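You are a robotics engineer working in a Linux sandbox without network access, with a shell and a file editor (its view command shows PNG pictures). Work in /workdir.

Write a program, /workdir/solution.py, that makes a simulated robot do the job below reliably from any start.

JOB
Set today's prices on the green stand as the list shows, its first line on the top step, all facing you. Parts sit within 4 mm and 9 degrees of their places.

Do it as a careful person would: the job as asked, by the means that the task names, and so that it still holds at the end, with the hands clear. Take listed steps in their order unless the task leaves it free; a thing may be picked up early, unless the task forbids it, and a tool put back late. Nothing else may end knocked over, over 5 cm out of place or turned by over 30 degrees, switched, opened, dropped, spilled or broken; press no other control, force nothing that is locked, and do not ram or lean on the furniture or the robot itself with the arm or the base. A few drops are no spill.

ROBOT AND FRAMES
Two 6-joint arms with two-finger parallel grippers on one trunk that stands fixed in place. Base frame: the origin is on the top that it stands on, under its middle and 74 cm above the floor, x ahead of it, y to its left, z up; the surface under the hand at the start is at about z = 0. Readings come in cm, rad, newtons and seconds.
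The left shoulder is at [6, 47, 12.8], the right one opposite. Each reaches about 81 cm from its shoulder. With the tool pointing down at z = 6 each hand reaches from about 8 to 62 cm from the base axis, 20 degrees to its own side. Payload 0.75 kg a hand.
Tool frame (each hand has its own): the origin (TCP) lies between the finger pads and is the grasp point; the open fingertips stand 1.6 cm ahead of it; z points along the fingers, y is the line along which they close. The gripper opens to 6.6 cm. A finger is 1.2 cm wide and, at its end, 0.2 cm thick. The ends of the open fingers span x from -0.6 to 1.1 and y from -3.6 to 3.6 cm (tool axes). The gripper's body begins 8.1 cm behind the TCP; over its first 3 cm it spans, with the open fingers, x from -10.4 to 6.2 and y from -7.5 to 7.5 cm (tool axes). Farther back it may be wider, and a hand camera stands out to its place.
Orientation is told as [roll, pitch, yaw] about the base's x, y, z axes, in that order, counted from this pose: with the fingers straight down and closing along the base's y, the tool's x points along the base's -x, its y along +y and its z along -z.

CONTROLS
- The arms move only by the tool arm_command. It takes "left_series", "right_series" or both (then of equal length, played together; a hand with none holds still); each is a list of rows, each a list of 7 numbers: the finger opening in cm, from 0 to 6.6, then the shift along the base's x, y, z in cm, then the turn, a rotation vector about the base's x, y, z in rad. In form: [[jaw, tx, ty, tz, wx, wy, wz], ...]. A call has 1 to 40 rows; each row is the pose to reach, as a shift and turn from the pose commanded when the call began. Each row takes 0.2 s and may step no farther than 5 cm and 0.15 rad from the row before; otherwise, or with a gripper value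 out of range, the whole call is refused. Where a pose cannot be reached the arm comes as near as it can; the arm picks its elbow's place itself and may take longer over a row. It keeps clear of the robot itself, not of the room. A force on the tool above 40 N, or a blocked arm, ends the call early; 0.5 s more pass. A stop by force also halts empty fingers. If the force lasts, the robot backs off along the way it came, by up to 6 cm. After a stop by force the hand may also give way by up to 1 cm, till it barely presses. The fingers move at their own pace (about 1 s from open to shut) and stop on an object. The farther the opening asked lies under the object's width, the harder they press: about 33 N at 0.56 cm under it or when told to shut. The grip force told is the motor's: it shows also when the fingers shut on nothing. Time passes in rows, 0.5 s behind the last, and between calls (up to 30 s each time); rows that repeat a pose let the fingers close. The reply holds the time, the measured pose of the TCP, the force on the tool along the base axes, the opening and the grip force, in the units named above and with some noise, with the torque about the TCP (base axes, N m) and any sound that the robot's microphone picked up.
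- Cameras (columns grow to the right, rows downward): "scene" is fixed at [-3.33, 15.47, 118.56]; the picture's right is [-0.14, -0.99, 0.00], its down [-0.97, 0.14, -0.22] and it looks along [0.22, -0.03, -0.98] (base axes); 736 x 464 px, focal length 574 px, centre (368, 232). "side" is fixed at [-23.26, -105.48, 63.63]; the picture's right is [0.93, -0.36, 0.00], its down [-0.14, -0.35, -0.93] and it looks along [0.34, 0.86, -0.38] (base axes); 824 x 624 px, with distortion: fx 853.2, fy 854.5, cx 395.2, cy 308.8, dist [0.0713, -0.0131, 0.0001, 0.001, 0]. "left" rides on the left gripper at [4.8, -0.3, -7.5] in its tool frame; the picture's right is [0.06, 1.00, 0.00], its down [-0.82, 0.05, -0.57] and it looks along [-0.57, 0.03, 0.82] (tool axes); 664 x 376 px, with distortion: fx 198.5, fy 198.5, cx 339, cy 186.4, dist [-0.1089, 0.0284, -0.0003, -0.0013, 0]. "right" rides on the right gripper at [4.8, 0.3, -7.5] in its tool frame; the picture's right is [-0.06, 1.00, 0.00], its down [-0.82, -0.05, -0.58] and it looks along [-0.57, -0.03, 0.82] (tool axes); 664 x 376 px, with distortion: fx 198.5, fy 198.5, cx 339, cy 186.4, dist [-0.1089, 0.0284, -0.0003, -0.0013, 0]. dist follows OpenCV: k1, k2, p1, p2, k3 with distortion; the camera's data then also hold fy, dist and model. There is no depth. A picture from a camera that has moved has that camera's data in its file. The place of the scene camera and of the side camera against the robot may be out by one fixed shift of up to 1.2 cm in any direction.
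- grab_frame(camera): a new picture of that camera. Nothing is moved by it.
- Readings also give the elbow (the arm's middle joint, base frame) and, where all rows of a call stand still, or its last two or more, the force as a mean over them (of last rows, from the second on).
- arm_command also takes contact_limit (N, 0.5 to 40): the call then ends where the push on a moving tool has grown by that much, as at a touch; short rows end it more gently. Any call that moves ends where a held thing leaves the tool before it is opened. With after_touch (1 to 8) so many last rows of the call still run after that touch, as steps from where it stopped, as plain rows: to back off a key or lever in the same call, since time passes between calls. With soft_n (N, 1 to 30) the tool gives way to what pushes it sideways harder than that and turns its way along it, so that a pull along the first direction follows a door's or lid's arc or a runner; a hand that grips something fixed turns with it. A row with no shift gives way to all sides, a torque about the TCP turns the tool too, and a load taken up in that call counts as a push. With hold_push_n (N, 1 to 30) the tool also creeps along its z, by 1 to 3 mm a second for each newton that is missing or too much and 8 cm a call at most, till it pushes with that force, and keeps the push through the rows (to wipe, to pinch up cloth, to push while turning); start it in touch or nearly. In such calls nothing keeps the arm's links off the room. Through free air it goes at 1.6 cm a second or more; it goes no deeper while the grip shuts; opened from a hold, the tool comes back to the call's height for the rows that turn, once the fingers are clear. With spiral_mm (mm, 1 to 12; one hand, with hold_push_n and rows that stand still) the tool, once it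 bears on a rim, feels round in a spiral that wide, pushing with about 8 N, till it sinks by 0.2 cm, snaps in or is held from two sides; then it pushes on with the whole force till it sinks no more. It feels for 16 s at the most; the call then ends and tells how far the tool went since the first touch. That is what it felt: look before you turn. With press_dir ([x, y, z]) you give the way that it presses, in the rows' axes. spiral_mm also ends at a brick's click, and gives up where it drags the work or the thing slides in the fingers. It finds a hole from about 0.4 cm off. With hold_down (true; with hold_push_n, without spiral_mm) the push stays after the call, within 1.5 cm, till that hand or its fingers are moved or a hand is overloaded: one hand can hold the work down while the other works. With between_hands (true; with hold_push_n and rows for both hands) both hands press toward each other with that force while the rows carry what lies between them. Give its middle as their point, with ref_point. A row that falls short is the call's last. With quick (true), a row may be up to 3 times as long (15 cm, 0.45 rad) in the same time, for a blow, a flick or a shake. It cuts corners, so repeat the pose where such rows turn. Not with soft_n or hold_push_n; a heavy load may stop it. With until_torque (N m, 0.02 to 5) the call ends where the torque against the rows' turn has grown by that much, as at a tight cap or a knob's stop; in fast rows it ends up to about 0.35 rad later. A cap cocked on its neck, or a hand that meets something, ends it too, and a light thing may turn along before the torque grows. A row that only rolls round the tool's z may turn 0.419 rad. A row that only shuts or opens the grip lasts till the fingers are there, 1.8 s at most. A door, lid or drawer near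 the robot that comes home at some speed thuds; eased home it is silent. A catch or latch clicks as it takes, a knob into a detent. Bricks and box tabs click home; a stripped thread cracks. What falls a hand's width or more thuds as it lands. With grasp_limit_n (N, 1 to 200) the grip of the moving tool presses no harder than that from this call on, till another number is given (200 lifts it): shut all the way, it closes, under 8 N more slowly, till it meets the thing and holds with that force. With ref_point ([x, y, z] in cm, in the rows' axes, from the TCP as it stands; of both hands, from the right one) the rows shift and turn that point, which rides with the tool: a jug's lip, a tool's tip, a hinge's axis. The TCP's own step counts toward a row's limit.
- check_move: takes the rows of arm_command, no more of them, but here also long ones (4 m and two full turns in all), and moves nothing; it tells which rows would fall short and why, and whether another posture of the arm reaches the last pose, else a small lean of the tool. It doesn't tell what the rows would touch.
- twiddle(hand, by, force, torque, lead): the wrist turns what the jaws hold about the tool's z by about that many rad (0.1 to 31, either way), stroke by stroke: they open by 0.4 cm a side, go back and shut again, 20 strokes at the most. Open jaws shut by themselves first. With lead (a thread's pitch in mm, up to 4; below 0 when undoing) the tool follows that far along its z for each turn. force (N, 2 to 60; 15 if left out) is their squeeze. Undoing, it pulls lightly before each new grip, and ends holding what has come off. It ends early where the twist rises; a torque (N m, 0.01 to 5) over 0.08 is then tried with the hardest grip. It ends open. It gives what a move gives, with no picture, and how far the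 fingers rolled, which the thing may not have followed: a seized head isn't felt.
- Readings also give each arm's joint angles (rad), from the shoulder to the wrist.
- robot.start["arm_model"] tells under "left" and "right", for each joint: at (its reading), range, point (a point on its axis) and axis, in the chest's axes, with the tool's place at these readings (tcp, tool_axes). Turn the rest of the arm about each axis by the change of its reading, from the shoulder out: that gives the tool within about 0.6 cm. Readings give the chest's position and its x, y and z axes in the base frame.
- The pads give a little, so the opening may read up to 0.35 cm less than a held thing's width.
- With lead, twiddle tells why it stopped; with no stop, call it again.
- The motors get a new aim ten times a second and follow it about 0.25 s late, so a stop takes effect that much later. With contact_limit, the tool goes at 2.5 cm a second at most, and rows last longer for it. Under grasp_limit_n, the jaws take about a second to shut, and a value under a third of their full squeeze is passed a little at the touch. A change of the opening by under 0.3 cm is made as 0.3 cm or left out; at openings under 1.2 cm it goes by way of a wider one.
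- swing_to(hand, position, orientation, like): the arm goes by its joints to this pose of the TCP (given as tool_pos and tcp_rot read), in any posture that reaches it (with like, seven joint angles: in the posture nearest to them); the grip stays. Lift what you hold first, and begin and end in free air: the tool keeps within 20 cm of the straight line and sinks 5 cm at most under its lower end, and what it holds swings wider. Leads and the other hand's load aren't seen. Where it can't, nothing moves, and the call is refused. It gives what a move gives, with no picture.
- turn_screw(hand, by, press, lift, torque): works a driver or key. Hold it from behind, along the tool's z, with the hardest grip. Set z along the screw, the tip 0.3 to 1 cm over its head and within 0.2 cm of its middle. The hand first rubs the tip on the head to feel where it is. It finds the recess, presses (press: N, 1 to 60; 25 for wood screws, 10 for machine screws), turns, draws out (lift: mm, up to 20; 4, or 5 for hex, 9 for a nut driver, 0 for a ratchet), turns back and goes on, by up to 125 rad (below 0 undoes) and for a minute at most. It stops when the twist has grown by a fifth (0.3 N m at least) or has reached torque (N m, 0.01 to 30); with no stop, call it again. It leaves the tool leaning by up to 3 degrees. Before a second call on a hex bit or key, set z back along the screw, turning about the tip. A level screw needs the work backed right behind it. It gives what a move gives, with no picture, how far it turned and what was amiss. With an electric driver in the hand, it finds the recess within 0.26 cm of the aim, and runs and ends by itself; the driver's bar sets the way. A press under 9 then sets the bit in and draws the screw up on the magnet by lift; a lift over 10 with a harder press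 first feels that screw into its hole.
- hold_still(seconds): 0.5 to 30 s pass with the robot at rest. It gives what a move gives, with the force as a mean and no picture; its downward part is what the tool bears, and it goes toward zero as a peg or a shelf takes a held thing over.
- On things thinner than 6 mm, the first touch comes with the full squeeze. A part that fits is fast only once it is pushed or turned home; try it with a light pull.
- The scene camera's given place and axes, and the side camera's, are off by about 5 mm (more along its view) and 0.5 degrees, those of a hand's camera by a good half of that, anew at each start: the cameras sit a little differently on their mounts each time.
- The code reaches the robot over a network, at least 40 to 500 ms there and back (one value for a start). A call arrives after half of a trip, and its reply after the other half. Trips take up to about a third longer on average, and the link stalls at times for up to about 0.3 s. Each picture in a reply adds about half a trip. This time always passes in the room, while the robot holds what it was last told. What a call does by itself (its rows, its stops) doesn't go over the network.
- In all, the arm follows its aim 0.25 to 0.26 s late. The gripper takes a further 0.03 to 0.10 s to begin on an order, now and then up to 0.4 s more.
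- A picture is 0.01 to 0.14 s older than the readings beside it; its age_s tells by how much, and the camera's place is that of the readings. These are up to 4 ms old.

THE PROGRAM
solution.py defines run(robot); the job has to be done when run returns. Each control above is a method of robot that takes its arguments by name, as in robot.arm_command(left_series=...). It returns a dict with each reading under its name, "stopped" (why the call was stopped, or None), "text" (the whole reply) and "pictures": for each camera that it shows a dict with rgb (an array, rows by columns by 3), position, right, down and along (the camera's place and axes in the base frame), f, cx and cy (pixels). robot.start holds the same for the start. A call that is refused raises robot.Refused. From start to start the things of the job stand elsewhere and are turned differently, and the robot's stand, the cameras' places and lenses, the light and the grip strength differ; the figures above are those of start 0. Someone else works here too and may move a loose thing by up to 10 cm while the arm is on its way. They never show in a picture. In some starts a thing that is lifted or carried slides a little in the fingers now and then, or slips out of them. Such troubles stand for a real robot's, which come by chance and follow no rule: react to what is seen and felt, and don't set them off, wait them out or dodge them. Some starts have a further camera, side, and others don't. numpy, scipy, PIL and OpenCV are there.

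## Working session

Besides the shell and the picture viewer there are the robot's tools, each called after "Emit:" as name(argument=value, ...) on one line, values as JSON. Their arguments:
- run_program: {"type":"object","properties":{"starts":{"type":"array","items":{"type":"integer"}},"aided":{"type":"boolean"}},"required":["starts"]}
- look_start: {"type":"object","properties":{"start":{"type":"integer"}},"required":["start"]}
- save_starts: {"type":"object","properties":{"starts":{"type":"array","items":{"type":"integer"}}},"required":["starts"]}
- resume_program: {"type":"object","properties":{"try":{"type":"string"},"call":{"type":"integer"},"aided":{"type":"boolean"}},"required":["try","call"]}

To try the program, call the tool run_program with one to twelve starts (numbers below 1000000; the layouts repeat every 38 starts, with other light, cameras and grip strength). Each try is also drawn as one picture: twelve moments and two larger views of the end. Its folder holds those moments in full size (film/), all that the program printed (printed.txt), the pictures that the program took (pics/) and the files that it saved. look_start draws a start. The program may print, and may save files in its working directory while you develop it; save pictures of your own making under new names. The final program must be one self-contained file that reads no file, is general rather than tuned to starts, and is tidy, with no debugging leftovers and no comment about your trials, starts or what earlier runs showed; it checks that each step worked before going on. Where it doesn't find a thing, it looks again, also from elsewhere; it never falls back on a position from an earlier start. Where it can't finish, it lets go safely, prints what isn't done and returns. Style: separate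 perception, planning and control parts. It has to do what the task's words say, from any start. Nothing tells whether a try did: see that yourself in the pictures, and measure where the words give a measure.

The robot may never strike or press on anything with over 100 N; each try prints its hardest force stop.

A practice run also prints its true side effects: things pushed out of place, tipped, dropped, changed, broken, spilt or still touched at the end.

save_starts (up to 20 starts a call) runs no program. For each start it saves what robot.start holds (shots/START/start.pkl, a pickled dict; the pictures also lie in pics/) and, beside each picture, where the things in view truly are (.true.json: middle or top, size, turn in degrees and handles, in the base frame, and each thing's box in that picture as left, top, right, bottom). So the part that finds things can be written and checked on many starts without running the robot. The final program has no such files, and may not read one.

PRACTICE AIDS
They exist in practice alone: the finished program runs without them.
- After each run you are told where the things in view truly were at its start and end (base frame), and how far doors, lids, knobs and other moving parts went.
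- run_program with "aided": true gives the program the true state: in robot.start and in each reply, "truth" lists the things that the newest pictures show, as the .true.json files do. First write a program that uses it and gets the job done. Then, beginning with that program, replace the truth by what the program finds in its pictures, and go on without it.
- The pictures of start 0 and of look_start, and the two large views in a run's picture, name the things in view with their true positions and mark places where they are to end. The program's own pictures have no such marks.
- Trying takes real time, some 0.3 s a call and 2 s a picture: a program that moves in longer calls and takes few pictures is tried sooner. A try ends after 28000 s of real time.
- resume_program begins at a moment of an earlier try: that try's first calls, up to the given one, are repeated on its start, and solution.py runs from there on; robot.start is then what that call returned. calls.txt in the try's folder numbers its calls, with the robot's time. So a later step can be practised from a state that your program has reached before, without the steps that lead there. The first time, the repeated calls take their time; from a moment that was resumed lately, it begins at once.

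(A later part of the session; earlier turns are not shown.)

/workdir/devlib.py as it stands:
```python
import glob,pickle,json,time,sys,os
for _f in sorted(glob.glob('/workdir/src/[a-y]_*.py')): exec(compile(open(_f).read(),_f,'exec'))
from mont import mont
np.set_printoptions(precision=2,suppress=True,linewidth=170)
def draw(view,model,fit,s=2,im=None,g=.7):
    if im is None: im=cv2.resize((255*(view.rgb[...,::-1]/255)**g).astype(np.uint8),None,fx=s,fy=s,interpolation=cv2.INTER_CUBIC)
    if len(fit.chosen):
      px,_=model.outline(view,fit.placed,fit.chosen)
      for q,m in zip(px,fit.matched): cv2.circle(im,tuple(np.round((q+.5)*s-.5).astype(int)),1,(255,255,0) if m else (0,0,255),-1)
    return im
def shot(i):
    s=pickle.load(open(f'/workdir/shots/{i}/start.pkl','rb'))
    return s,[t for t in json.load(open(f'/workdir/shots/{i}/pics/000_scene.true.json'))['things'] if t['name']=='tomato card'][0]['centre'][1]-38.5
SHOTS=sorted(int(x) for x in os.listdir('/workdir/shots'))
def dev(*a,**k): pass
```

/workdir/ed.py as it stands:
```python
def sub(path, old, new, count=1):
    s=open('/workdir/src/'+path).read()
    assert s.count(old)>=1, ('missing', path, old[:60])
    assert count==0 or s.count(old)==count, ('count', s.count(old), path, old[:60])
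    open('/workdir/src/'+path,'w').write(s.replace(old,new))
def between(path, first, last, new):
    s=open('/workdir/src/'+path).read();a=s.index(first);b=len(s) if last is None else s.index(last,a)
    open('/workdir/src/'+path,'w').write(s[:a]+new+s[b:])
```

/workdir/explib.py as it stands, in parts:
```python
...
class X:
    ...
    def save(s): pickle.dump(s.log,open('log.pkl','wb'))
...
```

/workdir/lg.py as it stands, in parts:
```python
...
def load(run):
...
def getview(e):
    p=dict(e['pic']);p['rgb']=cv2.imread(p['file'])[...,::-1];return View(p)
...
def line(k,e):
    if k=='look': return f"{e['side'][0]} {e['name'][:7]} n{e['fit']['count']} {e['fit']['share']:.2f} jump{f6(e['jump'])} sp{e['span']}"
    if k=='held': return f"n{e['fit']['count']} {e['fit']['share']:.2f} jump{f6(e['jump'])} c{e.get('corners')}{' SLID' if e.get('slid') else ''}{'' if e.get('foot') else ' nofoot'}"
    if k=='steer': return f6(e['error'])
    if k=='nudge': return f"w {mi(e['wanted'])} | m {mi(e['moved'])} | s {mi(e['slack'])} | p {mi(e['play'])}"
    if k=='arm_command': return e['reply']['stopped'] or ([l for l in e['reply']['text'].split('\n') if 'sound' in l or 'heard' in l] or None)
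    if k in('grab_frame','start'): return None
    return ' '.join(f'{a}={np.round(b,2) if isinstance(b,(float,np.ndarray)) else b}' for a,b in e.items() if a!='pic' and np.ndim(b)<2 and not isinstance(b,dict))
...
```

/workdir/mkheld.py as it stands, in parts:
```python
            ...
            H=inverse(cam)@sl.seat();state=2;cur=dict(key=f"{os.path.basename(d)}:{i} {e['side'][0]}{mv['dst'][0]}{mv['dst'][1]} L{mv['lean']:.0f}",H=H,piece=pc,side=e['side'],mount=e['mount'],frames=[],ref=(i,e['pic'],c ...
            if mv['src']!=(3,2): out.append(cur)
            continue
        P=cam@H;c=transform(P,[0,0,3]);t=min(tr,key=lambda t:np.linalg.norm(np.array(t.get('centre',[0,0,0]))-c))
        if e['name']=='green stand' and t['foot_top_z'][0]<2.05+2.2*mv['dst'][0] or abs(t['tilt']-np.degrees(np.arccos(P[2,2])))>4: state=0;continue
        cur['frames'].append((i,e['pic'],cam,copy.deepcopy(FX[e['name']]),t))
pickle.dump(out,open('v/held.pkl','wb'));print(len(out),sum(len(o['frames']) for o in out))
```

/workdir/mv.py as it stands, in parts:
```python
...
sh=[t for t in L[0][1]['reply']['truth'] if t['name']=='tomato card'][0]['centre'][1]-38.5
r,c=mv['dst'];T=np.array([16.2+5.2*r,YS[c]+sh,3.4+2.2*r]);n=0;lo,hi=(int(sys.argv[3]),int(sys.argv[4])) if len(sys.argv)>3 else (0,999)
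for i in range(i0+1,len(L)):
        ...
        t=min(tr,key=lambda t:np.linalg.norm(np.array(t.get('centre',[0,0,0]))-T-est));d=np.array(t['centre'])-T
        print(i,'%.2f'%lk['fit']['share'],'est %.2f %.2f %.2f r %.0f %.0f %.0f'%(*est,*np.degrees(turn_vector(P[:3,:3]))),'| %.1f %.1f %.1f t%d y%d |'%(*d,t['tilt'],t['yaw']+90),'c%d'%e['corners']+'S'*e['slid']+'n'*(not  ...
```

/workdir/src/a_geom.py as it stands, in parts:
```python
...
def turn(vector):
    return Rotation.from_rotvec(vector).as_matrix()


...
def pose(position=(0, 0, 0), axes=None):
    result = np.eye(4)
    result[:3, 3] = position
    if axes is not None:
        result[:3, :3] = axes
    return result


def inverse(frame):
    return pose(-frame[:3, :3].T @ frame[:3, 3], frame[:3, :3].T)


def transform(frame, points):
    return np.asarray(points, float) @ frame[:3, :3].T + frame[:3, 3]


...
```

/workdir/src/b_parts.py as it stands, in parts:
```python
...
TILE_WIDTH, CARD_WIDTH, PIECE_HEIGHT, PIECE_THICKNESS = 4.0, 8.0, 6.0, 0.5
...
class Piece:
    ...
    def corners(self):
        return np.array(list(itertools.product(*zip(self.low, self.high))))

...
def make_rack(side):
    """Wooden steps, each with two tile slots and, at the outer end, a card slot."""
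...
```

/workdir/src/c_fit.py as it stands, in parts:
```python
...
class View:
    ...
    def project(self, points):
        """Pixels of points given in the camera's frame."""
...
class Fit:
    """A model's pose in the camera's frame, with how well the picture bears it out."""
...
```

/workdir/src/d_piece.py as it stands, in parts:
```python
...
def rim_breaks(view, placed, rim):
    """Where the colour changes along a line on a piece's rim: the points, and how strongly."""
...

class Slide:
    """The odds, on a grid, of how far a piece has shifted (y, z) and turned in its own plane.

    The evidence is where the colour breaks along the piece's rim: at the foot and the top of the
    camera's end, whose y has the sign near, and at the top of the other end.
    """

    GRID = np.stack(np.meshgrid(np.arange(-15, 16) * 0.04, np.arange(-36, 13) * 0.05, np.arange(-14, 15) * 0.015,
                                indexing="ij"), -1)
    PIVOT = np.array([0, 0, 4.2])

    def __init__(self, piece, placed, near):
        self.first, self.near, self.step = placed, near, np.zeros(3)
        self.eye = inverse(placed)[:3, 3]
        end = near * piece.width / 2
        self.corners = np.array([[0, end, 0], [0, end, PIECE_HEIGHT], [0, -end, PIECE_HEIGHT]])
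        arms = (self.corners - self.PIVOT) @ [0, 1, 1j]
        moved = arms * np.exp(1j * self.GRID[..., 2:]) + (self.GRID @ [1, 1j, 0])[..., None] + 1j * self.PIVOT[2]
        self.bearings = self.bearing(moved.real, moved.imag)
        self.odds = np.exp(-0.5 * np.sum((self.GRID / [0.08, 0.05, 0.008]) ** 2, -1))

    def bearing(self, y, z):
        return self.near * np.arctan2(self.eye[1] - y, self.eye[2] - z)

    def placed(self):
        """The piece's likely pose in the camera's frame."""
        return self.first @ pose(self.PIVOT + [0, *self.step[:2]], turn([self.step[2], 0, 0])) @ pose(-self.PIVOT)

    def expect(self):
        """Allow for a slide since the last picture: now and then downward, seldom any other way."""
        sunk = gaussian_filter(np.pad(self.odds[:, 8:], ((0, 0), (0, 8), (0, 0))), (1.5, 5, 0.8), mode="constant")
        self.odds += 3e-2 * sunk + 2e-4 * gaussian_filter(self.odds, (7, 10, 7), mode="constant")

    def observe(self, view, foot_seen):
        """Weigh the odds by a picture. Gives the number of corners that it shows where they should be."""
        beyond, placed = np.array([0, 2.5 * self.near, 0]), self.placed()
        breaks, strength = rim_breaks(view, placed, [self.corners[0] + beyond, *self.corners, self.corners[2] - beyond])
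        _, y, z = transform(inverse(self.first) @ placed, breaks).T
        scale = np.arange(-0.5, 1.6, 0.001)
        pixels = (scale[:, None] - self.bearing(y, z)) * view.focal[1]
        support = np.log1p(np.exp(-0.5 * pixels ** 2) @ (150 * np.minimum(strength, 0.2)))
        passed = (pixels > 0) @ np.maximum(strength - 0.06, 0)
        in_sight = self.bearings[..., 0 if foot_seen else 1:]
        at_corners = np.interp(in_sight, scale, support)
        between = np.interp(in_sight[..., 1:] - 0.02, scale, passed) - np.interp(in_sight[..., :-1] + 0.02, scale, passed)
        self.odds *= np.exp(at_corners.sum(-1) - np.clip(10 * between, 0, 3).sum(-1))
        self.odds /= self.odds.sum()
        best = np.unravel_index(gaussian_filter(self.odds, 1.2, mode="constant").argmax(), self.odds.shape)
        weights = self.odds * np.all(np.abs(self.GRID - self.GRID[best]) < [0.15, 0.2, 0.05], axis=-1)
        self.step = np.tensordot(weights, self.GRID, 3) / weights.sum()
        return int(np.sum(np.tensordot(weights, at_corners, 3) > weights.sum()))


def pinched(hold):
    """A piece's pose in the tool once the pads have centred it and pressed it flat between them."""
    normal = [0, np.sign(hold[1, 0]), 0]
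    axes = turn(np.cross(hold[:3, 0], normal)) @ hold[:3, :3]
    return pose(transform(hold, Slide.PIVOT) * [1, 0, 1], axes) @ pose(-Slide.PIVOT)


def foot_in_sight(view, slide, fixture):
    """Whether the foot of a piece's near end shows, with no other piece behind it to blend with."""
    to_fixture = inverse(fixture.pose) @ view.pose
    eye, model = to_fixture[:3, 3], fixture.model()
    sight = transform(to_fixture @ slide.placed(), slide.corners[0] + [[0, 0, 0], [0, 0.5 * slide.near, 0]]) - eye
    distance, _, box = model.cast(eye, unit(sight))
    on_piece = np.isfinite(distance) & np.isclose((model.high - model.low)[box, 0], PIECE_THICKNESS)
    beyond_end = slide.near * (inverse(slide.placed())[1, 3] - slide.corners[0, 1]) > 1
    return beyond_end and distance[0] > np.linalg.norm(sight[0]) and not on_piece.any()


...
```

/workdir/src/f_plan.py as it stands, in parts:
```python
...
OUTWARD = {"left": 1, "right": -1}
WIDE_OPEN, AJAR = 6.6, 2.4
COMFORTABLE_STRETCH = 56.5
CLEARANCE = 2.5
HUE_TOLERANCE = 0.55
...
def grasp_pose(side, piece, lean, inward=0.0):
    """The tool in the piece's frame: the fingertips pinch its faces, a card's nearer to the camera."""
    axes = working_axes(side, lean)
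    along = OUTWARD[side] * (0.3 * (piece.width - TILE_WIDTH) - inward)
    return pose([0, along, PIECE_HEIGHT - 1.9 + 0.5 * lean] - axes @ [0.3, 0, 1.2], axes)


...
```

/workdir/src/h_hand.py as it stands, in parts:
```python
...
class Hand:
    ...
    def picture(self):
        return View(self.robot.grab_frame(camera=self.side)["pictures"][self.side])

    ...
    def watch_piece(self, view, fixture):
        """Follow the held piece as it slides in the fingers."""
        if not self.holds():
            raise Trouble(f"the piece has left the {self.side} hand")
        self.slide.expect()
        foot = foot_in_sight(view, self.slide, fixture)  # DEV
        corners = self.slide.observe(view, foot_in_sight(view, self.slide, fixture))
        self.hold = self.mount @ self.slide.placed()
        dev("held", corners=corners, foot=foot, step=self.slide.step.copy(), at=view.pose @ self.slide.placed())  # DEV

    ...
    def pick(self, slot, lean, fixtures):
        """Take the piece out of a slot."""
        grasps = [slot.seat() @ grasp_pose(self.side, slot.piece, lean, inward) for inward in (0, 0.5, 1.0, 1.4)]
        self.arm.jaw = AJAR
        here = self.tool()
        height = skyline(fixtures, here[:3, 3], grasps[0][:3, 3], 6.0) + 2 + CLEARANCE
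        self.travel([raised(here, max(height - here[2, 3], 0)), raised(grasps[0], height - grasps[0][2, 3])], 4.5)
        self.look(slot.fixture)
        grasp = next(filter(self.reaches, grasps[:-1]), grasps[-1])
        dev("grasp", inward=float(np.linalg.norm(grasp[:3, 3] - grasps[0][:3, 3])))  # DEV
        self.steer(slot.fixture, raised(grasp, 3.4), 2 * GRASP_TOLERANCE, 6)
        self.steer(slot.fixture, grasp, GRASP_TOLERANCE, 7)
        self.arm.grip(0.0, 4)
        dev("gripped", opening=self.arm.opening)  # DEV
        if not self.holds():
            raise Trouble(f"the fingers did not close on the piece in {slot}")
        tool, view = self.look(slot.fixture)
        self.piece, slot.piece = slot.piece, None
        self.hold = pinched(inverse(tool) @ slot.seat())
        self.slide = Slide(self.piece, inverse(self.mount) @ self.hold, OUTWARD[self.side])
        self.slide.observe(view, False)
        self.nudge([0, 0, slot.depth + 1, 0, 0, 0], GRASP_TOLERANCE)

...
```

View /workdir/v/a.png

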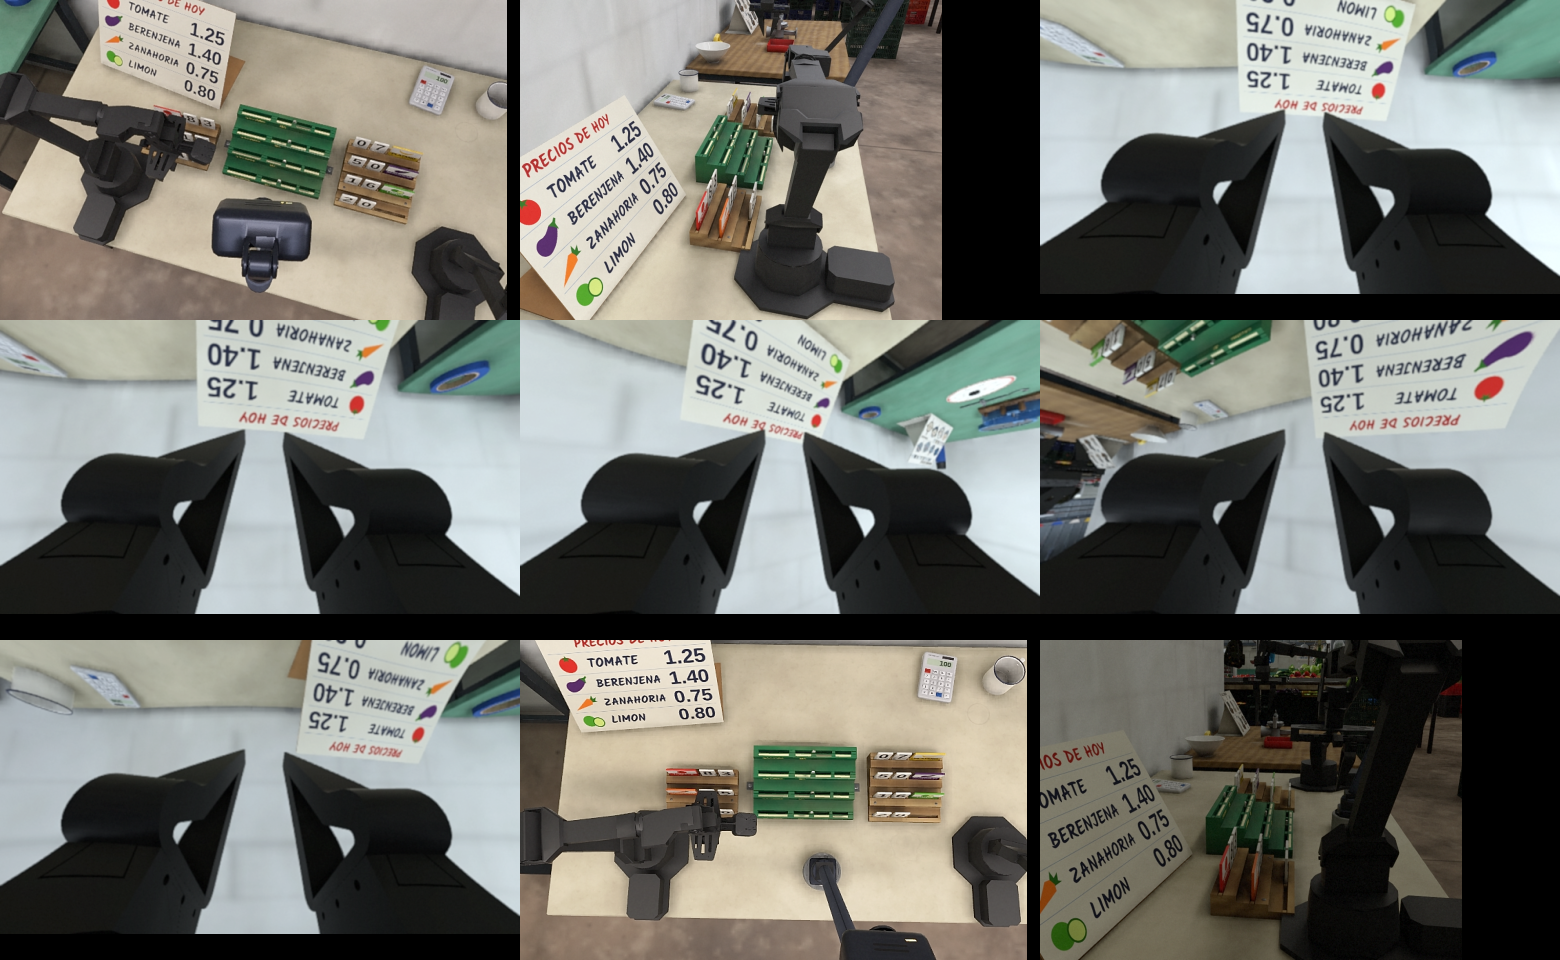

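```bash
cd /workdir && python - <<'E'
s=open('mv.py').read()
s=s.replace("""'c%d'%e['corners']+'S'*e['slid']+'n'*(not e['foot']),""","""'c%d'%e['corners']+'n'*(not e['foot']),'s %.2f %.2f %.0f'%(*e['step'][:2],np.degrees(e['step'][2])),""")
s=s.replace("r,c=mv['dst']","print('lean',mv['lean']);r,c=mv['dst']")
open('mv.py','w').write(s)
E
python mv.py 010_start7 899; python mv.py 010_start1 834; python lg.py 010_start1 915 936 nudge
```

```text
lean 33.0
931 0.93 est 0.20 -0.16 5.58 r -1 -0 -0 | 0.2 -0.2 5.6 t1 y0 | c2 s 0.01 0.01 0 F -3 -7 -1 0.38
938 0.86 est -0.01 -0.25 2.94 r -1 0 -1 | 0.0 -0.3 3.0 t2 y-1 | c2 s 0.01 0.01 0 F 1 2 1 0.38
946 0.85 est -0.08 0.05 2.32 r 0 -0 0 | -0.1 0.0 2.4 t0 y0 | c2 s 0.02 0.01 0 F 1 1 1 0.38
953 0.87 est -0.02 -0.01 1.70 r 0 -0 0 | 0.0 -0.1 1.7 t0 y0 | c2 s 0.03 0.01 0 F 2 1 0 0.38
960 0.87 est 0.03 0.07 1.33 r -0 -0 -0 | 0.0 0.0 1.4 t0 y0 | c1n s 0.03 0.01 0 F -1 -4 0 0.38
967 0.88 est -0.01 -0.36 1.45 r -8 -0 -0 | 0.0 0.0 0.9 t0 y0 | c2n s -0.17 0.58 -8 F 1 1 1 0.38
974 0.87 est 0.05 -0.48 1.69 r -0 -1 -1 | 0.1 -0.1 1.2 t7 y-1 | c2 s -0.15 0.59 -8 F 0 5 -1 0.38
981 0.87 est 0.04 -0.04 1.95 r 1 -1 -1 | 0.0 0.3 1.4 t9 y0 | c3 s -0.15 0.60 -8 F 2 4 0 0.38
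988 0.87 est 0.02 -0.09 1.66 r 0 -0 -0 | 0.0 0.3 1.2 t8 y0 | c2 s -0.17 0.60 -8 F -1 -5 0 0.38
995 0.86 est 0.03 -0.01 1.59 r 1 -1 0 | 0.0 0.4 1.1 t8 y0 | c1n s -0.17 0.60 -8 F -2 -4 2 0.38
1002 0.87 est 0.05 0.03 2.04 r 0 -0 -0 | 0.1 0.4 1.5 t8 y0 | c2 s -0.17 0.60 -8 F -3 -5 0 0.38
1009 0.85 est -0.04 0.01 1.64 r 0 0 -0 | 0.0 0.4 1.1 t7 y0 | c2 s -0.18 0.60 -8 F -2 -3 0 0.38
1016 0.88 est -0.02 0.10 1.63 r 0 -0 0 | 0.0 0.5 1.1 t8 y0 | c2 s -0.18 0.60 -8 F 0 0 1 0.38
1023 0.86 est -0.02 0.06 1.63 r 0 -0 0 | 0.0 0.4 1.1 t7 y0 | c3 s -0.18 0.60 -8 F -1 -3 0 0.38
1030 0.88 est -0.03 0.11 1.65 r -0 0 0 | 0.0 0.5 1.1 t7 y0 | c3 s -0.18 0.60 -8 F -3 -6 1 0.38
1037 0.87 est 0.06 0.21 1.65 r 0 0 -0 | 0.1 0.6 1.2 t8 y0 | c3 s -0.18 0.60 -8 F -1 -4 1 0.38
1044 0.87 est 0.15 0.33 2.46 r -0 0 -0 | 0.2 0.7 2.0 t7 y-1 | c2 s -0.19 0.60 -8 F -2 -6 0 0.38
1051 0.87 est 0.01 0.27 2.23 r -1 0 0 | 0.0 0.7 1.7 t7 y0 | c3 s -0.19 0.60 -8 F 0 -2 0 0.38
1058 0.88 est 0.05 0.24 2.11 r -1 0 0 | 0.1 0.6 1.6 t7 y0 | c3 s -0.19 0.60 -8 F 0 0 0 0.38
1065 0.85 est 0.08 0.19 1.29 r -0 1 -1 | 0.1 0.6 0.9 t12 y-1 | c1n s -0.19 0.60 -8 F 1 0 8 0.38
1072 0.85 est 0.06 0.32 1.18 r 1 0 -0 | 0.1 0.8 0.8 t14 y0 | c0n s -0.19 0.60 -8 F 1 0 12 0.38
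1079 0.84 est 0.02 0.17 1.19 r 0 0 -0 | 0.0 0.6 0.8 t13 y0 | c1n s -0.19 0.60 -8 F -2 -4 1 0.38
1086 0.85 est 0.04 0.23 1.18 r 0 -0 0 | 0.0 0.7 0.8 t13 y0 | c1n s -0.20 0.60 -8 F 0 -5 3 0.38
1093 0.84 est 0.06 0.26 1.18 r 0 0 -0 | 0.1 0.7 0.8 t14 y0 | c1n s -0.20 0.60 -8 F -2 -5 6 0.38
1100 0.87 est 0.04 0.22 1.56 r -1 1 -0 | 0.0 0.7 1.2 t12 y0 | c1 s -0.20 0.60 -8 F -3 -5 0 0.38
1107 0.87 est 0.09 -0.08 1.54 r -2 1 0 | 0.1 0.4 1.2 t11 y0 | c2 s -0.20 0.60 -8 F -2 -5 0 0.38
1114 0.89 est 0.10 -0.11 1.60 r -2 1 -0 | 0.1 0.4 1.3 t11 y0 | c3 s -0.20 0.60 -8 F -1 -5 0 0.38
1121 0.89 est 0.11 -0.10 1.69 r -2 1 -0 | 0.1 0.4 1.3 t11 y0 | c1 s -0.20 0.60 -8 F -2 -4 -1 0.38
1128 0.87 est -0.01 -0.24 1.67 r -1 -0 0 | 0.0 0.2 1.3 t13 y0 | c2 s -0.20 0.60 -8 F 3 6 0 0.38
1135 0.89 est 0.04 -0.25 1.16 r 0 -0 -0 | 0.0 0.2 0.8 t13 y0 | c1n s -0.20 0.60 -8 F 3 6 0 0.38
1142 0.84 est 0.03 0.03 -0.36 r 0 -1 -0 | 0.0 0.2 0.9 t15 y0 | c2n s -0.16 -1.02 -9 F 3 5 2 0.38
1150 seated ok=True
lean 45.0
866 0.91 est 0.44 0.03 3.11 r -1 0 -0 | 0.4 0.0 3.2 t1 y0 | c1 s 0.07 0.02 0 F -3 -5 -1 0.38
873 0.90 est 0.05 0.12 3.12 r -1 1 0 | 0.1 0.0 3.2 t2 y0 | c1 s 0.09 0.03 -0 F -3 -6 -1 0.38
881 0.88 est 0.08 0.15 2.47 r -1 1 -0 | 0.1 0.0 2.5 t1 y0 | c1 s 0.09 0.02 -0 F 0 1 1 0.38
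888 0.90 est 0.04 -0.02 1.65 r -8 1 0 | 0.0 -0.1 1.8 t1 y0 | c3 s 0.21 -0.09 -7 F 1 1 2 0.38
895 0.87 est 0.95 -0.68 2.45 r -1 -1 -2 | 0.9 -0.8 2.6 t7 y-2 | c3 s 0.24 -0.13 -7 F 2 3 0 0.38
902 0.88 est 0.11 -0.09 1.58 r 0 0 -1 | 0.1 -0.2 1.8 t8 y-1 | c2n s 0.25 -0.14 -8 F 0 0 1 0.38
909 0.83 est -0.05 0.00 1.05 r 0 0 0 | 0.0 -0.1 1.3 t8 y0 | c2n s 0.25 -0.15 -8 F 0 0 0 0.38
916 0.83 est 0.07 -0.08 0.57 r 0 0 -0 | 0.1 -0.2 0.8 t8 y0 | c2n s 0.25 -0.15 -8 F -2 -8 6 0.38
923 0.83 est 0.16 -0.07 0.58 r 0 1 -0 | 0.1 -0.2 0.8 t7 y0 | c2n s 0.25 -0.15 -8 F -3 -17 8 0.38
930 0.85 est 0.15 -0.08 0.54 r 1 0 -0 | 0.1 -0.2 0.7 t8 y0 | c2n s 0.25 -0.15 -8 F -3 -21 15 0.38
934 trouble text=a move of the right arm was refused: row 1 steps farther than a row can; nothing moved
920 nudge w 0 14 0 20 -5 -24 | m -4 2 0 15 0 -12 | s 0 -8 0 2 1 5 | p 2 30 7 1 7 1
927 nudge w 5 12 9 11 -19 -23 | m 0 -2 9 19 -8 -24 | s 0 -12 2 -5 5 12 | p 2 30 7 1 7 1
```

```bash
cd /workdir && cat > sl2.py <<'E'
"""true slide (dy dz, tilt diff) against the grasp-time hold, and the filter's estimate"""
from lg import *
def moves(d):
  L=load(os.path.basename(d))
  sh=[t for t in L[0][1]['reply']['truth'] if t['name']=='tomato card'][0]['centre'][1]-38.5
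  TR={'green stand':pose([24,5+sh,0]),'left rack':pose([21,33.5+sh,0]),'right rack':pose([23.6,-23.5+sh,0])};R=[];state=0
  for i,(k,e) in enumerate(L):
    if k=='move': mv=e;key=f"{i}:{e['side'][0]}{e['dst'][0]}{e['dst'][1]} L{e['lean']:.0f}";state=0
    if k=='gripped': state=1
    if k=='grab_frame': tr=e['reply'].get('truth',[])
    if k=='look' and state and .2<e['opening']<.7:
        cam=TR[e['name']]@inverse(e['fit']['placed'])
        if state==1:
            H=inverse(e['mount'])@pinched(e['mount']@inverse(cam)@TR[e['name']]@pose(make_rack(mv['side']).slots[3*mv['src'][0]+mv['src'][1]].floor));state=2;R.append((key,[]));continue
        P=cam@H;c=transform(P,[0,0,3]);t=min(tr,key=lambda t:np.linalg.norm(np.array(t.get('centre',[0,0,0]))-c))
        R[-1][1].append((*(t['centre']-c),t['tilt']-np.degrees(np.arccos(P[2,2])),i))
  return R
if __name__=='__main__':
 for r in sys.argv[1:]:
  for d in sorted(glob.glob(f'/workdir/runs/{r}*')):
   if not os.path.exists(d+'/log.pkl'): continue
   for k,v in moves(d):
    v=np.array(v)
    if len(v)==0: continue
    if np.any(abs(v[:,:4])>[.25,.25,.25,2.5]):
        keep=[0]
        for j in range(1,len(v)):
            if np.any(abs(v[j]-v[keep[-1]])[:4]>[.2,.2,.2,2.5]): keep.append(j)
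        print(os.path.basename(d)[4:],k,len(v),' '.join('%d(%.1f %.1f %.1f %.0f)'%(j,*v[j,:4]) for j in keep[:7]))
E
python sl2.py 010
```

```text
start1 143:r01 L18 14 0(0.0 -0.0 -0.0 -0)
start1 453:r12 L12 10 0(-0.0 0.0 -0.4 -0)
start11 878:l22 L18 22 0(0.0 -0.0 0.2 -0) 14(-0.0 -0.1 0.2 3) 16(-0.0 -0.1 0.2 -2) 18(0.0 -0.1 0.2 -5)
start2 803:r20 L36 82 0(0.0 -0.0 0.1 1) 26(-0.0 0.2 0.3 7) 28(0.1 0.0 0.3 5) 37(-0.1 0.1 0.3 7) 50(-0.0 0.0 0.3 5) 61(-0.0 0.2 0.1 3) 62(-0.1 -0.0 0.1 3)
start2 1420:r20 L36 39 0(0.0 -0.1 0.1 0) 15(0.0 -0.2 0.1 3) 20(-0.0 -0.0 0.3 7) 24(0.0 -0.2 0.2 3) 37(0.0 -0.1 0.2 1)
start2 1823:l22 L6 11 0(-0.1 -0.0 0.2 0)
start20 52:r00 L27 12 0(-0.0 0.1 -0.0 0) 10(-0.1 -0.2 -0.2 -8)
start20 572:r12 L6 8 0(0.1 0.0 -0.0 -0) 3(-0.0 0.0 -0.4 0)
start20 851:r20 L39 8 0(0.0 -0.0 -0.2 4) 3(0.0 -0.1 -0.1 -2)
start20 1062:l22 L6 9 0(-0.0 -0.1 0.2 0)
start20 1569:l30 L12 9 0(0.0 -0.1 -0.1 0) 1(0.0 0.1 -0.3 3) 4(0.0 0.1 -0.2 -4)
start3 336:r03 L6 6 0(0.1 -0.1 -0.3 1)
start3 775:r20 L30 6 0(0.0 -0.1 -0.2 4)
start7 614:r12 L6 9 0(0.0 0.0 -0.4 0)
start7 899:r20 L33 31 0(0.0 -0.0 0.0 0) 19(0.0 -0.0 0.2 5)
```

```bash
cd /workdir && cat > jumps.py <<'E'
"""crops before/after each jump of the slide estimate"""
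from lg import *
ims=[]
for r in sys.argv[1:]:
  for d in sorted(glob.glob(f'/workdir/runs/{r}*')):
    L=load(os.path.basename(d));prev=None;done=False
    for i,(k,e) in enumerate(L):
        if k=='move': prev=None;mv=e;done=False
        if k=='look': lk=e
        if k=='held':
            e['cam']=lk['tool']@lk['mount']
            if prev is not None and not done and (abs(e['step'][2])>.06 or e['step'][1]>.2):
                done=True;print(os.path.basename(d),i,mv['side'],mv['dst'],round(mv['lean']),prev['step'],e['step'],prev['foot'],e['foot'])
                w=8 if mv['dst'][1]==0 else 4;o=OUTWARD[mv['side']]
                for x in (prev,e):
                    v=getview(x);im=draw(v,None,Fit(None),3);px=v.project(transform(inverse(x['cam'])@x['at'],[[0,o*w/2,0],[0,o*w/2,6],[0,-o*w/2,6]]))
                    for p in (px+.5)*3: cv2.line(im,(int(p[0])+30,int(p[1])),(int(p[0])+60,int(p[1])),(0,255,255),1)
                    c=int(px[1,0]*3);ims.append(im[:810,c-70:c+70])
            prev=e
cv2.imwrite('v/a.png',np.hstack(ims[:14]))
E
python jumps.py 010
```

```text
010_start1 212 right (0, 1) 18 [-0.   -0.01  0.  ] [ 0.55 -0.08 -0.19] True True
010_start1 888 right (2, 0) 45 [ 0.09  0.02 -0.  ] [ 0.21 -0.09 -0.13] True True
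010_start11 983 left (2, 2) 18 [-0.06  0.06  0.  ] [-0.6   0.05  0.2 ] False False
010_start2 876 right (2, 0) 36 [0.06 0.04 0.  ] [-0.12  0.59 -0.12] False False
010_start2 1492 right (2, 0) 36 [-0.08  0.02  0.  ] [-0.28  0.55 -0.12] True True
010_start20 140 right (0, 0) 27 [0.   0.04 0.  ] [ 0.03  0.6  -0.16] False False
010_start20 898 right (2, 0) 39 [ 0.1   0.11 -0.  ] [ 0.01 -0.14 -0.07] True True
010_start20 1627 left (3, 0) 12 [ 0.05 -0.41  0.01] [-0.07 -0.25  0.08] True True
010_start31 474 left (1, 3) 39 [-0.05  0.06 -0.  ] [-0.08  0.34  0.12] True True
010_start7 967 right (2, 0) 33 [0.03 0.01 0.  ] [-0.17  0.58 -0.14] False False
```

View /workdir/v/a.png

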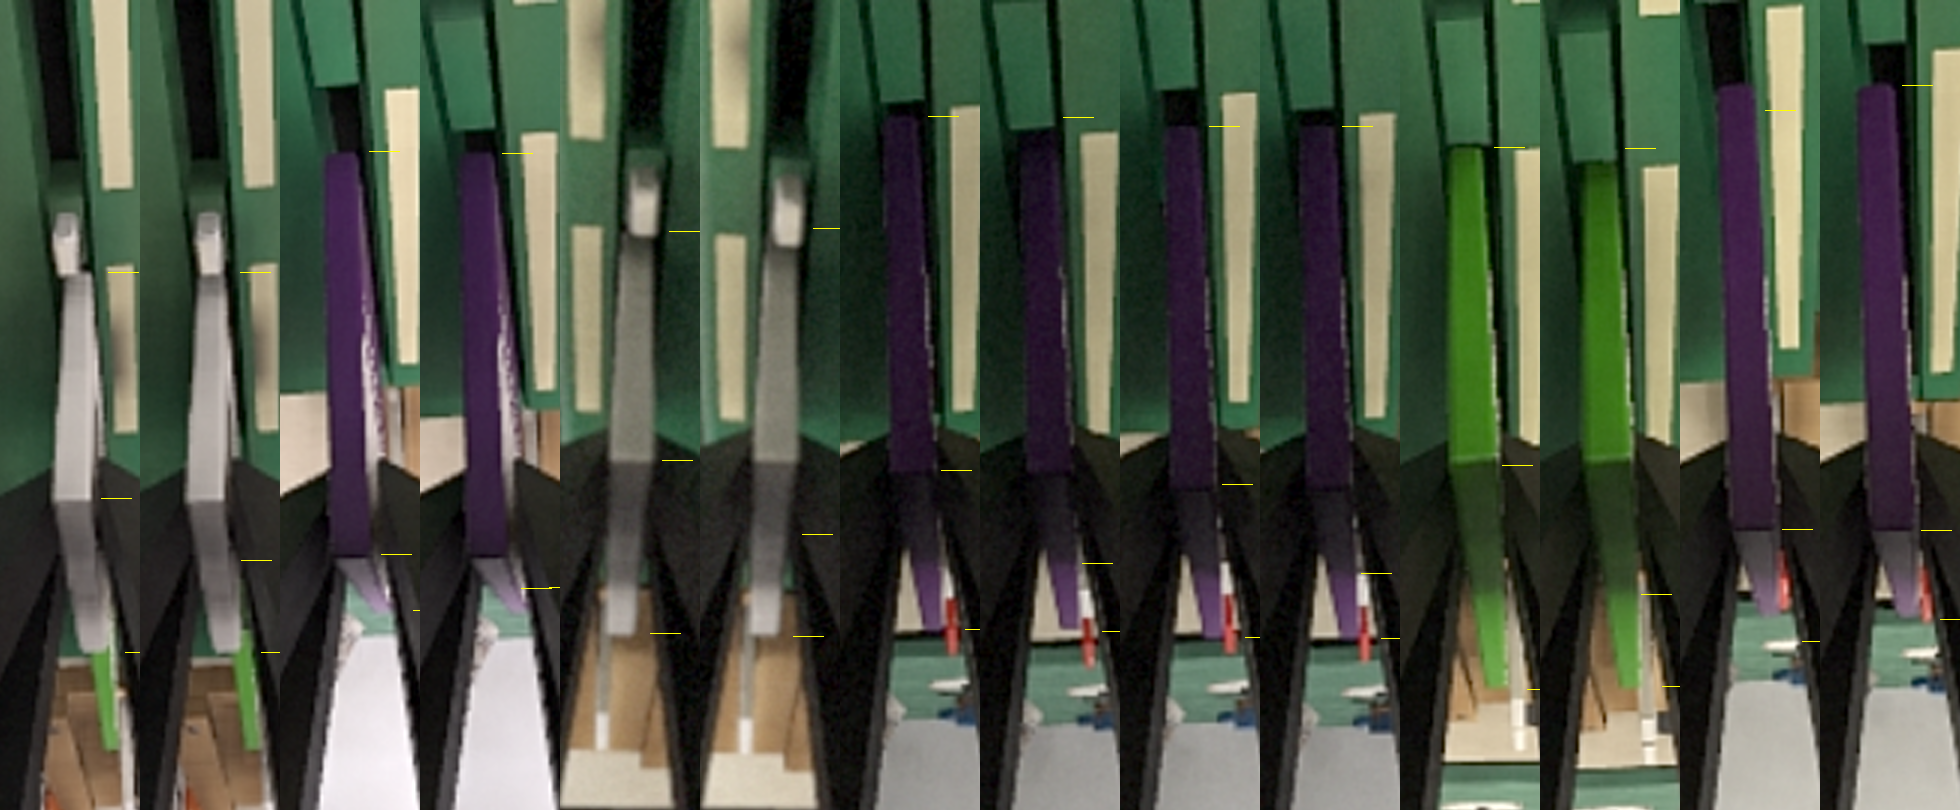

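```bash
cd /workdir && python - <<'E'
s=open('mkheld.py').read()
s=s.replace("""        if e['name']=='green stand' and t['foot_top_z'][0]<2.05+2.2*mv['dst'][0] or abs(t['tilt']-np.degrees(np.arccos(P[2,2])))>4: state=0;continue
        cur['frames'].append((i,e['pic'],cam,copy.deepcopy(FX[e['name']]),t))""",
"""        if len(cur['frames'])>=16 or np.linalg.norm(np.array(t['centre'])-c)>1.5: state=0;continue
        t['touch']=e['name']=='green stand' and t['foot_top_z'][0]<2.05+2.2*mv['dst'][0]
        cur['frames'].append((i,e['pic'],cam,copy.deepcopy(FX[e['name']]),t))""")
open('mkheld.py','w').write(s)
E
python mkheld.py 004 005 006 007 010
cat > t28.py <<'E'
"""per-corner break statistics at the grasp-time hold for frames without a true slide"""
from lg import *
D=pickle.load(open('v/held.pkl','rb'));R=[]
for m in D:
    H=inverse(m['mount'])@pinched(m['mount']@m['H']);S=Slide(m['piece'],H,OUTWARD[m['side']]);b0=S.bearing(S.corners[:,1],S.corners[:,2])
    for n,(i,pic,cam,fx,t) in enumerate([(*m['ref'],None)]+m['frames']):
        P=cam@H
        if t and (abs(transform(P,[0,0,3])-t['centre']).max()>.22 or abs(t['tilt']-np.degrees(np.arccos(P[2,2])))>2): break
        v=getview(dict(pic=pic));v.pose=cam;beyond=np.array([0,2.5*S.near,0])
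        br,st=rim_breaks(v,H,[S.corners[0]+beyond,*S.corners,S.corners[2]-beyond]);b=S.bearing(br[:,1],br[:,2]);row=[n,m['piece'].width,foot_in_sight(v,S,fx)]
        for c in b0:
            d=(b-c)*198.5;ok=abs(d)<5
            row+=[d[ok][st[ok].argmax()],st[ok].max()] if ok.any() else [np.nan,0]
        row+=[max([0,*st[(b>(b0[0]+b0[1])/2)&(b<b0[1]-.03)]]),max([0,*st[(b>b0[1]+.03)&(b<b0[2]-.03)]])]
        R.append(row)
R=np.array(R,float);np.save('v/R.npy',R);print(len(R))
for w in (4,8):
  A=R[R[:,1]==w];print('width',w,len(A),'foot seen',A[:,2].mean())
  for name,j in (('foot',3),('near',5),('far',7)):
    B=A[A[:,2]>0] if j==3 else A
    print(name,'offset mean/std %.2f %.2f'%(np.nanmean(B[:,j]),np.nanstd(B[:,j])),'strength pct 2 10 25 50 90',np.percentile(B[:,j+1],[2,10,25,50,90]))
  print('other on end rim',np.percentile(A[:,9],[50,75,90,98]),'on top rim',np.percentile(A[:,10],[50,75,90,98]))
E
python t28.py
```

```text
324
width 4 260 foot seen 0.7846153846153846
foot offset mean/std 0.44 1.55 strength pct 2 10 25 50 90 [0.23 0.48 0.75 1.01 1.28]
near offset mean/std 1.59 1.46 strength pct 2 10 25 50 90 [0.01 0.11 0.18 0.26 0.44]
far offset mean/std 0.55 1.22 strength pct 2 10 25 50 90 [0.   0.09 0.19 0.44 0.85]
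other on end rim [0.   0.   0.   0.15] on top rim [0.06 0.07 0.1  0.2 ]
width 8 64 foot seen 0.8125
foot offset mean/std 0.51 1.36 strength pct 2 10 25 50 90 [0.33 0.39 0.47 0.58 0.8 ]
near offset mean/std 1.67 1.36 strength pct 2 10 25 50 90 [0.11 0.14 0.16 0.23 0.45]
far offset mean/std 0.99 1.11 strength pct 2 10 25 50 90 [0.2  0.26 0.32 0.4  0.56]
other on end rim [0.   0.04 0.07 0.1 ] on top rim [0.06 0.08 0.1  0.12]Traceback (most recent call last):
  File "/workdir/mkheld.py", line 7, in <module>
    L=load(os.path.basename(d))
  File "/workdir/lg.py", line 7, in load
    for k,e in L:
        ^^^
ValueError: too many values to unpack (expected 2)
```

```bash
cd /workdir && python mkheld.py 005 006 007 010 && python t28.py
```

```text
212 1799Traceback (most recent call last):
  File "/workdir/t28.py", line 5, in <module>
    H=inverse(m['mount'])@pinched(m['mount']@m['H']);S=Slide(m['piece'],H,OUTWARD[m['side']]);b0=S.bearing(S.corners[:,1],S.corners[:,2])
                                                       ~~~~~^^^^^^^^^^^^^^^^^^^^^^^^^^^^^^^^^
  File "/workdir/src/d_piece.py", line 37, in __init__
    end = near * piece.width / 2
                 ^^^^^^^^^^^
AttributeError: 'NoneType' object has no attribute 'width'
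```

```bash
cd /workdir && sed -i "s/if mv\['src'\]!=(3,2): out.append(cur)/if mv['src']!=(3,2) and pc: out.append(cur)/" mkheld.py && python mkheld.py 005 006 007 010 && python t28.py
```

```text
211 1783
1801
width 4 1343 foot seen 0.5294117647058824
foot offset mean/std 0.28 1.52 strength pct 2 10 25 50 90 [0.26 0.49 0.72 0.94 1.27]
near offset mean/std 1.76 1.43 strength pct 2 10 25 50 90 [0.   0.12 0.18 0.24 0.4 ]
far offset mean/std 0.63 1.18 strength pct 2 10 25 50 90 [0.   0.11 0.22 0.43 0.85]
other on end rim [0.   0.   0.   0.08] on top rim [0.06 0.07 0.1  0.22]
width 8 458 foot seen 0.5349344978165939
foot offset mean/std 0.25 1.32 strength pct 2 10 25 50 90 [0.32 0.41 0.51 0.64 0.89]
near offset mean/std 1.40 1.13 strength pct 2 10 25 50 90 [0.09 0.12 0.16 0.21 0.41]
far offset mean/std 0.82 1.02 strength pct 2 10 25 50 90 [0.18 0.29 0.33 0.4  0.61]
other on end rim [0.   0.04 0.07 0.1 ] on top rim [0.07 0.09 0.12 0.16]
```

```bash
cd /workdir && python - <<'E'
from ed import *
between('d_piece.py','class Slide','def pinched','''class Slide:
    """How far a piece has shifted (y, z) and turned in its own plane, searched for on a grid.

    The evidence is where the colour breaks along the piece's rim: at the foot and the top of the
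    camera's end, whose y has the sign near, and at the top of the other end.
    """

    GRID = np.stack(np.meshgrid(np.arange(-15, 16) * 0.04, np.arange(-36, 13) * 0.05, np.arange(-14, 15) * 0.015,
                                indexing="ij"), -1)
    PIVOT = np.array([0, 0, 4.2])

    def __init__(self, piece, placed, near, pinch=0.0):
        self.first, self.near, self.step = placed, near, np.zeros(3)
        self.eye = inverse(placed)[:3, 3]
        end = near * piece.width / 2
        self.rim = np.array([[0, end, 0], [0, end, 2.2], [0, end, PIECE_HEIGHT], [0, -end, PIECE_HEIGHT]])
        arms = (self.rim - self.PIVOT) @ [0, 1, 1j]
        moved = arms * np.exp(1j * self.GRID[..., 2:]) + (self.GRID @ [1, 1j, 0])[..., None] + 1j * self.PIVOT[2]
        self.bearings = self.bearing(moved.real, moved.imag)
        # Between two pictures it stays, sags under its weight or is knocked: (rarity, change, spread).
        self.events = ((0.0, [0, 0, 0], [0.05, 0.04, 0.006]),
                       (TA, [0, -0.35, 0.04 * pinch], [0.07, 0.3, 0.01 + 0.03 * abs(pinch)]),
                       (TB, [0, 0, 0], [0.2, 0.3, 0.1]))

    def bearing(self, y, z):
        return self.near * np.arctan2(self.eye[1] - y, self.eye[2] - z)

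    def placed(self):
        """The piece's likely pose in the camera's frame."""
        return self.first @ pose(self.PIVOT + [0, *self.step[:2]], turn([self.step[2], 0, 0])) @ pose(-self.PIVOT)

    def observe(self, view, foot_seen):
        """Follow the piece into a new picture. Gives the number of corners that show where they should."""
        beyond, placed = np.array([0, 2.5 * self.near, 0]), self.placed()
        breaks, strength = rim_breaks(view, placed, [self.rim[0] + beyond, *self.rim, self.rim[-1] - beyond])
        _, y, z = transform(inverse(self.first) @ placed, breaks).T
        scale = np.arange(-0.5, 1.6, 0.001)
        pixels = (scale[:, None] - self.bearing(y, z)) * view.focal[1]
        support = np.log1p(np.exp(-0.5 * (pixels / PS) ** 2) @ (60 * np.minimum(strength / 0.2, 1) ** 3))
        passed = (pixels > 0) @ np.maximum(strength - 0.1, 0)
        corners = np.interp(self.bearings[..., [0, 2, 3] if foot_seen else [2, 3]], scale, support)
        amiss = np.interp(self.bearings[..., 2:] - 0.025, scale, passed)
        amiss -= np.interp(self.bearings[..., [0 if foot_seen else 1, 2]] + 0.025, scale, passed)
        odds = sum(np.exp(-rarity - 0.5 * np.sum(((self.GRID - self.step - change) / spread) ** 2, -1))
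                   for rarity, change, spread in self.events)
        odds *= np.exp(corners.sum(-1) - np.clip(15 * amiss, 0, 3).sum(-1))
        best = self.GRID.reshape(-1, 3)[odds.argmax()]
        odds *= np.all(np.abs(self.GRID - best) < [0.1, 0.12, 0.02], axis=-1)
        self.step = np.tensordot(odds, self.GRID, 3) / odds.sum()
        return int(np.sum(np.tensordot(odds, corners, 3) > odds.sum()))


TA, TB, PS = 3.0, 6.0, 1.2


''')
sub('d_piece.py','slide.corners[0] +','slide.rim[0] +')
sub('d_piece.py','slide.corners[0, 1]','slide.rim[0, 1]')
sub('d_piece.py','        slide.expect()\n','')
sub('h_hand.py','        self.slide.expect()\n','')
sub('h_hand.py','''        self.slide = Slide(self.piece, inverse(self.mount) @ self.hold, OUTWARD[self.side])
''','''        pinch = transform(inverse(self.hold), PADS)[1]
        self.slide = Slide(self.piece, inverse(self.mount) @ self.hold, OUTWARD[self.side], pinch)
''')
sub('f_plan.py','axes @ [0.3, 0, 1.2]','axes @ PADS')
sub('f_plan.py','WIDE_OPEN, AJAR = 6.6, 2.4\n','WIDE_OPEN, AJAR = 6.6, 2.4\nPADS = np.array([0.3, 0, 1.2])\n')
E
cat > t25.py <<'E'
from lg import *
import devlib
D=pickle.load(open('v/held.pkl','rb'));rng=np.random.default_rng(0);mode=sys.argv[1];ALL=[];t0=time.time();n=0;bad=0
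devlib.TA,devlib.TB,devlib.PS=map(float,sys.argv[2:5]);verbose=len(sys.argv)>5
for m in D:
    hold=pinched(m['mount']@m['H']);H=inverse(m['mount'])@hold;p=transform(inverse(hold),PADS)[1]
    s=np.zeros(3)
    if mode=='sink': s=np.array([0,rng.uniform(.3,.8),-p*rng.uniform(0,.08)])
    if mode=='turn': s=np.array([rng.uniform(-.1,.1),rng.uniform(-.3,0),rng.choice([-1,1])*rng.uniform(.06,.14)])
    S=Slide(m['piece'],H@pose(Slide.PIVOT+[0,*s[:2]],turn([s[2],0,0]))@pose(-Slide.PIVOT),OUTWARD[m['side']],p);rows=[]
    if mode=='real': S.observe(getview(dict(pic=m['ref'][1])),False)
    for i,pic,cam,fx,t in m['frames'][:99 if mode=='real' else 5]:
        v=getview(dict(pic=pic));v.pose=cam;foot=foot_in_sight(v,S,fx)
        c=S.observe(v,foot);P=cam@S.placed();n+=1
        rows.append([*(transform(P,[0,0,3])-t['centre'])[1:],np.degrees(np.arccos(P[2,2]))-t['tilt'],c,foot,i])
    rows=np.array(rows)
    if len(rows)<3: continue
    ALL.append(rows[-1,:3])
    if np.any(abs(rows[2:,:3])>[.22,.3,2.5]):
        bad+=1;keep=[0]
        for j in range(1,len(rows)):
            if np.any(abs(rows[j]-rows[keep[-1]])[:3]>[.15,.15,2]): keep.append(j)
        if verbose: print(m['key'],s if mode!='real' else '',len(rows),' '.join('%d(%.2f %.2f %.0f c%d%d)'%(j,*rows[j,:5]) for j in keep[:5]))
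print(sys.argv[1:5],'bad',bad,'of',len(ALL),np.mean(ALL,0),np.std(ALL,0),round((time.time()-t0)/n,3))
E
python t25.py real 3 6 1.2 v & python t25.py sink 3 6 1.2; python t25.py turn 3 6 1.2; wait
```

```text
['sink', '3', '6', '1.2'] bad 5 of 195 [ 0.    0.   -0.03] [0.06 0.08 1.28] 0.039
007_start20:724 l11 L6  10 0(0.10 0.49 -0 c21) 8(0.04 0.09 -0 c20)
007_start31:907 r12 L6  16 0(0.01 0.02 -1 c31) 2(0.03 -0.07 -6 c21) 3(-0.27 -0.10 -0 c10) 4(-0.31 -0.20 -15 c10) 5(-0.36 -0.13 -18 c11)
007_start31:1750 l22 L33  16 0(-0.03 0.03 -1 c31) 5(-0.06 -0.05 -3 c31) 8(0.22 -0.96 -15 c21) 11(0.06 -0.92 -15 c20) 13(-0.02 -0.88 -12 c20)
007_start31:2091 l21 L21  15 0(0.13 0.00 -0 c31) 6(-0.03 -0.01 0 c20) 10(-0.06 0.06 7 c10) 11(-0.17 0.09 11 c10) 12(-0.08 0.07 8 c10)
['real', '3', '6', '1.2'] bad 4 of 195 [ 0.01 -0.05 -0.09] [0.07 0.08 2.46] 0.04
['turn', '3', '6', '1.2'] bad 7 of 195 [ 0.01 -0.06  0.13] [0.07 0.08 1.49] 0.037
```

```bash
cd /workdir && python - <<'E'
from lg import *
L=load('010_start1')
print(np.array(L[0][1]['reply']['arm_model']['right']['range']).T)
for i in range(850,940):
    if i>=len(L): break
    k,e=L[i]
    if k=='arm_command': print(i,np.array(e['reply']['right_joint angles']),np.array(e['args']['right_series'][0]),e['reply']['right_gripper_width'], [l for l in e['reply']['text'].split('\n') if ':' not in l[:22]])
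E
tail -4 runs/010_start1/calls.txt | cut -c1-400
```

```text
[[-3.05 -1.82  0.    0.03 -3.05 -1.83 -3.05]
 [ 3.05  1.22  0.    3.11  3.05  2.2   3.05]]
852 [ 0.37 -0.2   0.    2.55  1.11  0.8  -2.06] [ 2.4  -0.04 -0.06  0.05  0.    0.01 -0.  ] 2.4 ["right joints allow a turn about the tool's z of: [5.061, -0.873]"]
857 [ 0.37 -0.2   0.    2.55  1.1   0.81 -2.06] [0. 0. 0. 0. 0. 0. 0.] 0.38 ["right joints allow a turn about the tool's z of: [5.061, -0.873]"]
861 [ 0.37 -0.3   0.    2.53  1.03  0.86 -1.95] [ 0.    0.44  0.18  1.58  0.02 -0.06 -0.  ] 0.38 ["right joints allow a turn about the tool's z of: [4.887, -1.047]"]
863 [ 1.18  0.73  0.    0.96  0.39  0.76 -0.63] [ 0.   -0.05 -0.    1.31 -0.01  0.01 -0.  ] 0.38 ["right joints allow a turn about the tool's z of: [3.665, -2.443]"]
869 [ 1.18  0.73  0.    0.96  0.38  0.77 -0.62] [0. 0. 0. 0. 0. 0. 0.] 0.38 ["right joints allow a turn about the tool's z of: [3.665, -2.443]"]
877 [ 1.18  0.73  0.    0.98  0.39  0.74 -0.63] [ 0.    0.05 -0.04 -0.39  0.    0.   -0.01] 0.38 ["right joints allow a turn about the tool's z of: [3.665, -2.443]"]
884 [ 1.18  0.73  0.    1.    0.4   0.72 -0.65] [ 0.  0. -0. -0. -0. -0. -0.] 0.38 ["right joints allow a turn about the tool's z of: [3.665, -2.269]"]
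891 [ 1.17  0.63  0.    1.23  0.58  0.48 -0.84] [ 0.    0.28 -0.04  3.48  0.05 -0.02 -0.01] 0.38 ["right joints allow a turn about the tool's z of: [3.84, -2.094]"]
898 [ 1.17  0.65  0.    1.24  0.71  0.47 -0.96] [ 0.   -0.   -0.   -3.5  -0.05  0.02  0.  ] 0.38 ["right joints allow a turn about the tool's z of: [4.014, -2.094]"]
905 [ 1.17  0.66  0.    1.24  0.73  0.47 -0.99] [0. 0. 0. 0. 0. 0. 0.] 0.38 ["right joints allow a turn about the tool's z of: [4.014, -2.094]"]
912 [ 1.17  0.67  0.    1.24  0.74  0.46 -0.99] [ 0.   -0.01  0.02  0.03  0.    0.   -0.  ] 0.38 ["right joints allow a turn about the tool's z of: [4.014, -2.094]"]
919 [ 1.16  0.67  0.    1.24  0.75  0.46 -1.  ] [ 0.   -0.01  0.03  0.52  0.01  0.   -0.  ] 0.38 ["right joints allow a turn about the tool's z of: [4.014, -1.92]"]
926 [ 1.16  0.67  0.    1.25  0.77  0.46 -1.03] [ 0.   -0.05 -0.04  0.66  0.01  0.   -0.  ] 0.38 ["right joints allow a turn about the tool's z of: [4.014, -1.92]"]
933 [ 1.17  0.68  0.    1.25  0.77  0.45 -1.03] [2.4 0.  0.  0.  0.  0.  0. ] 2.4 ["right joints allow a turn about the tool's z of: [4.014, -1.92]"]
938 [ 1.17  0.68  0.    1.25  0.77  0.45 -1.03] [2.4 0.  0.  0.  0.  0.  0. ] 2.4 ["right joints allow a turn about the tool's z of: [4.014, -1.92]"]
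324 427.4 s grab_frame
325 427.6 s grab_frame
326 427.8 s grab_frame
327 429.1 s arm_command
```

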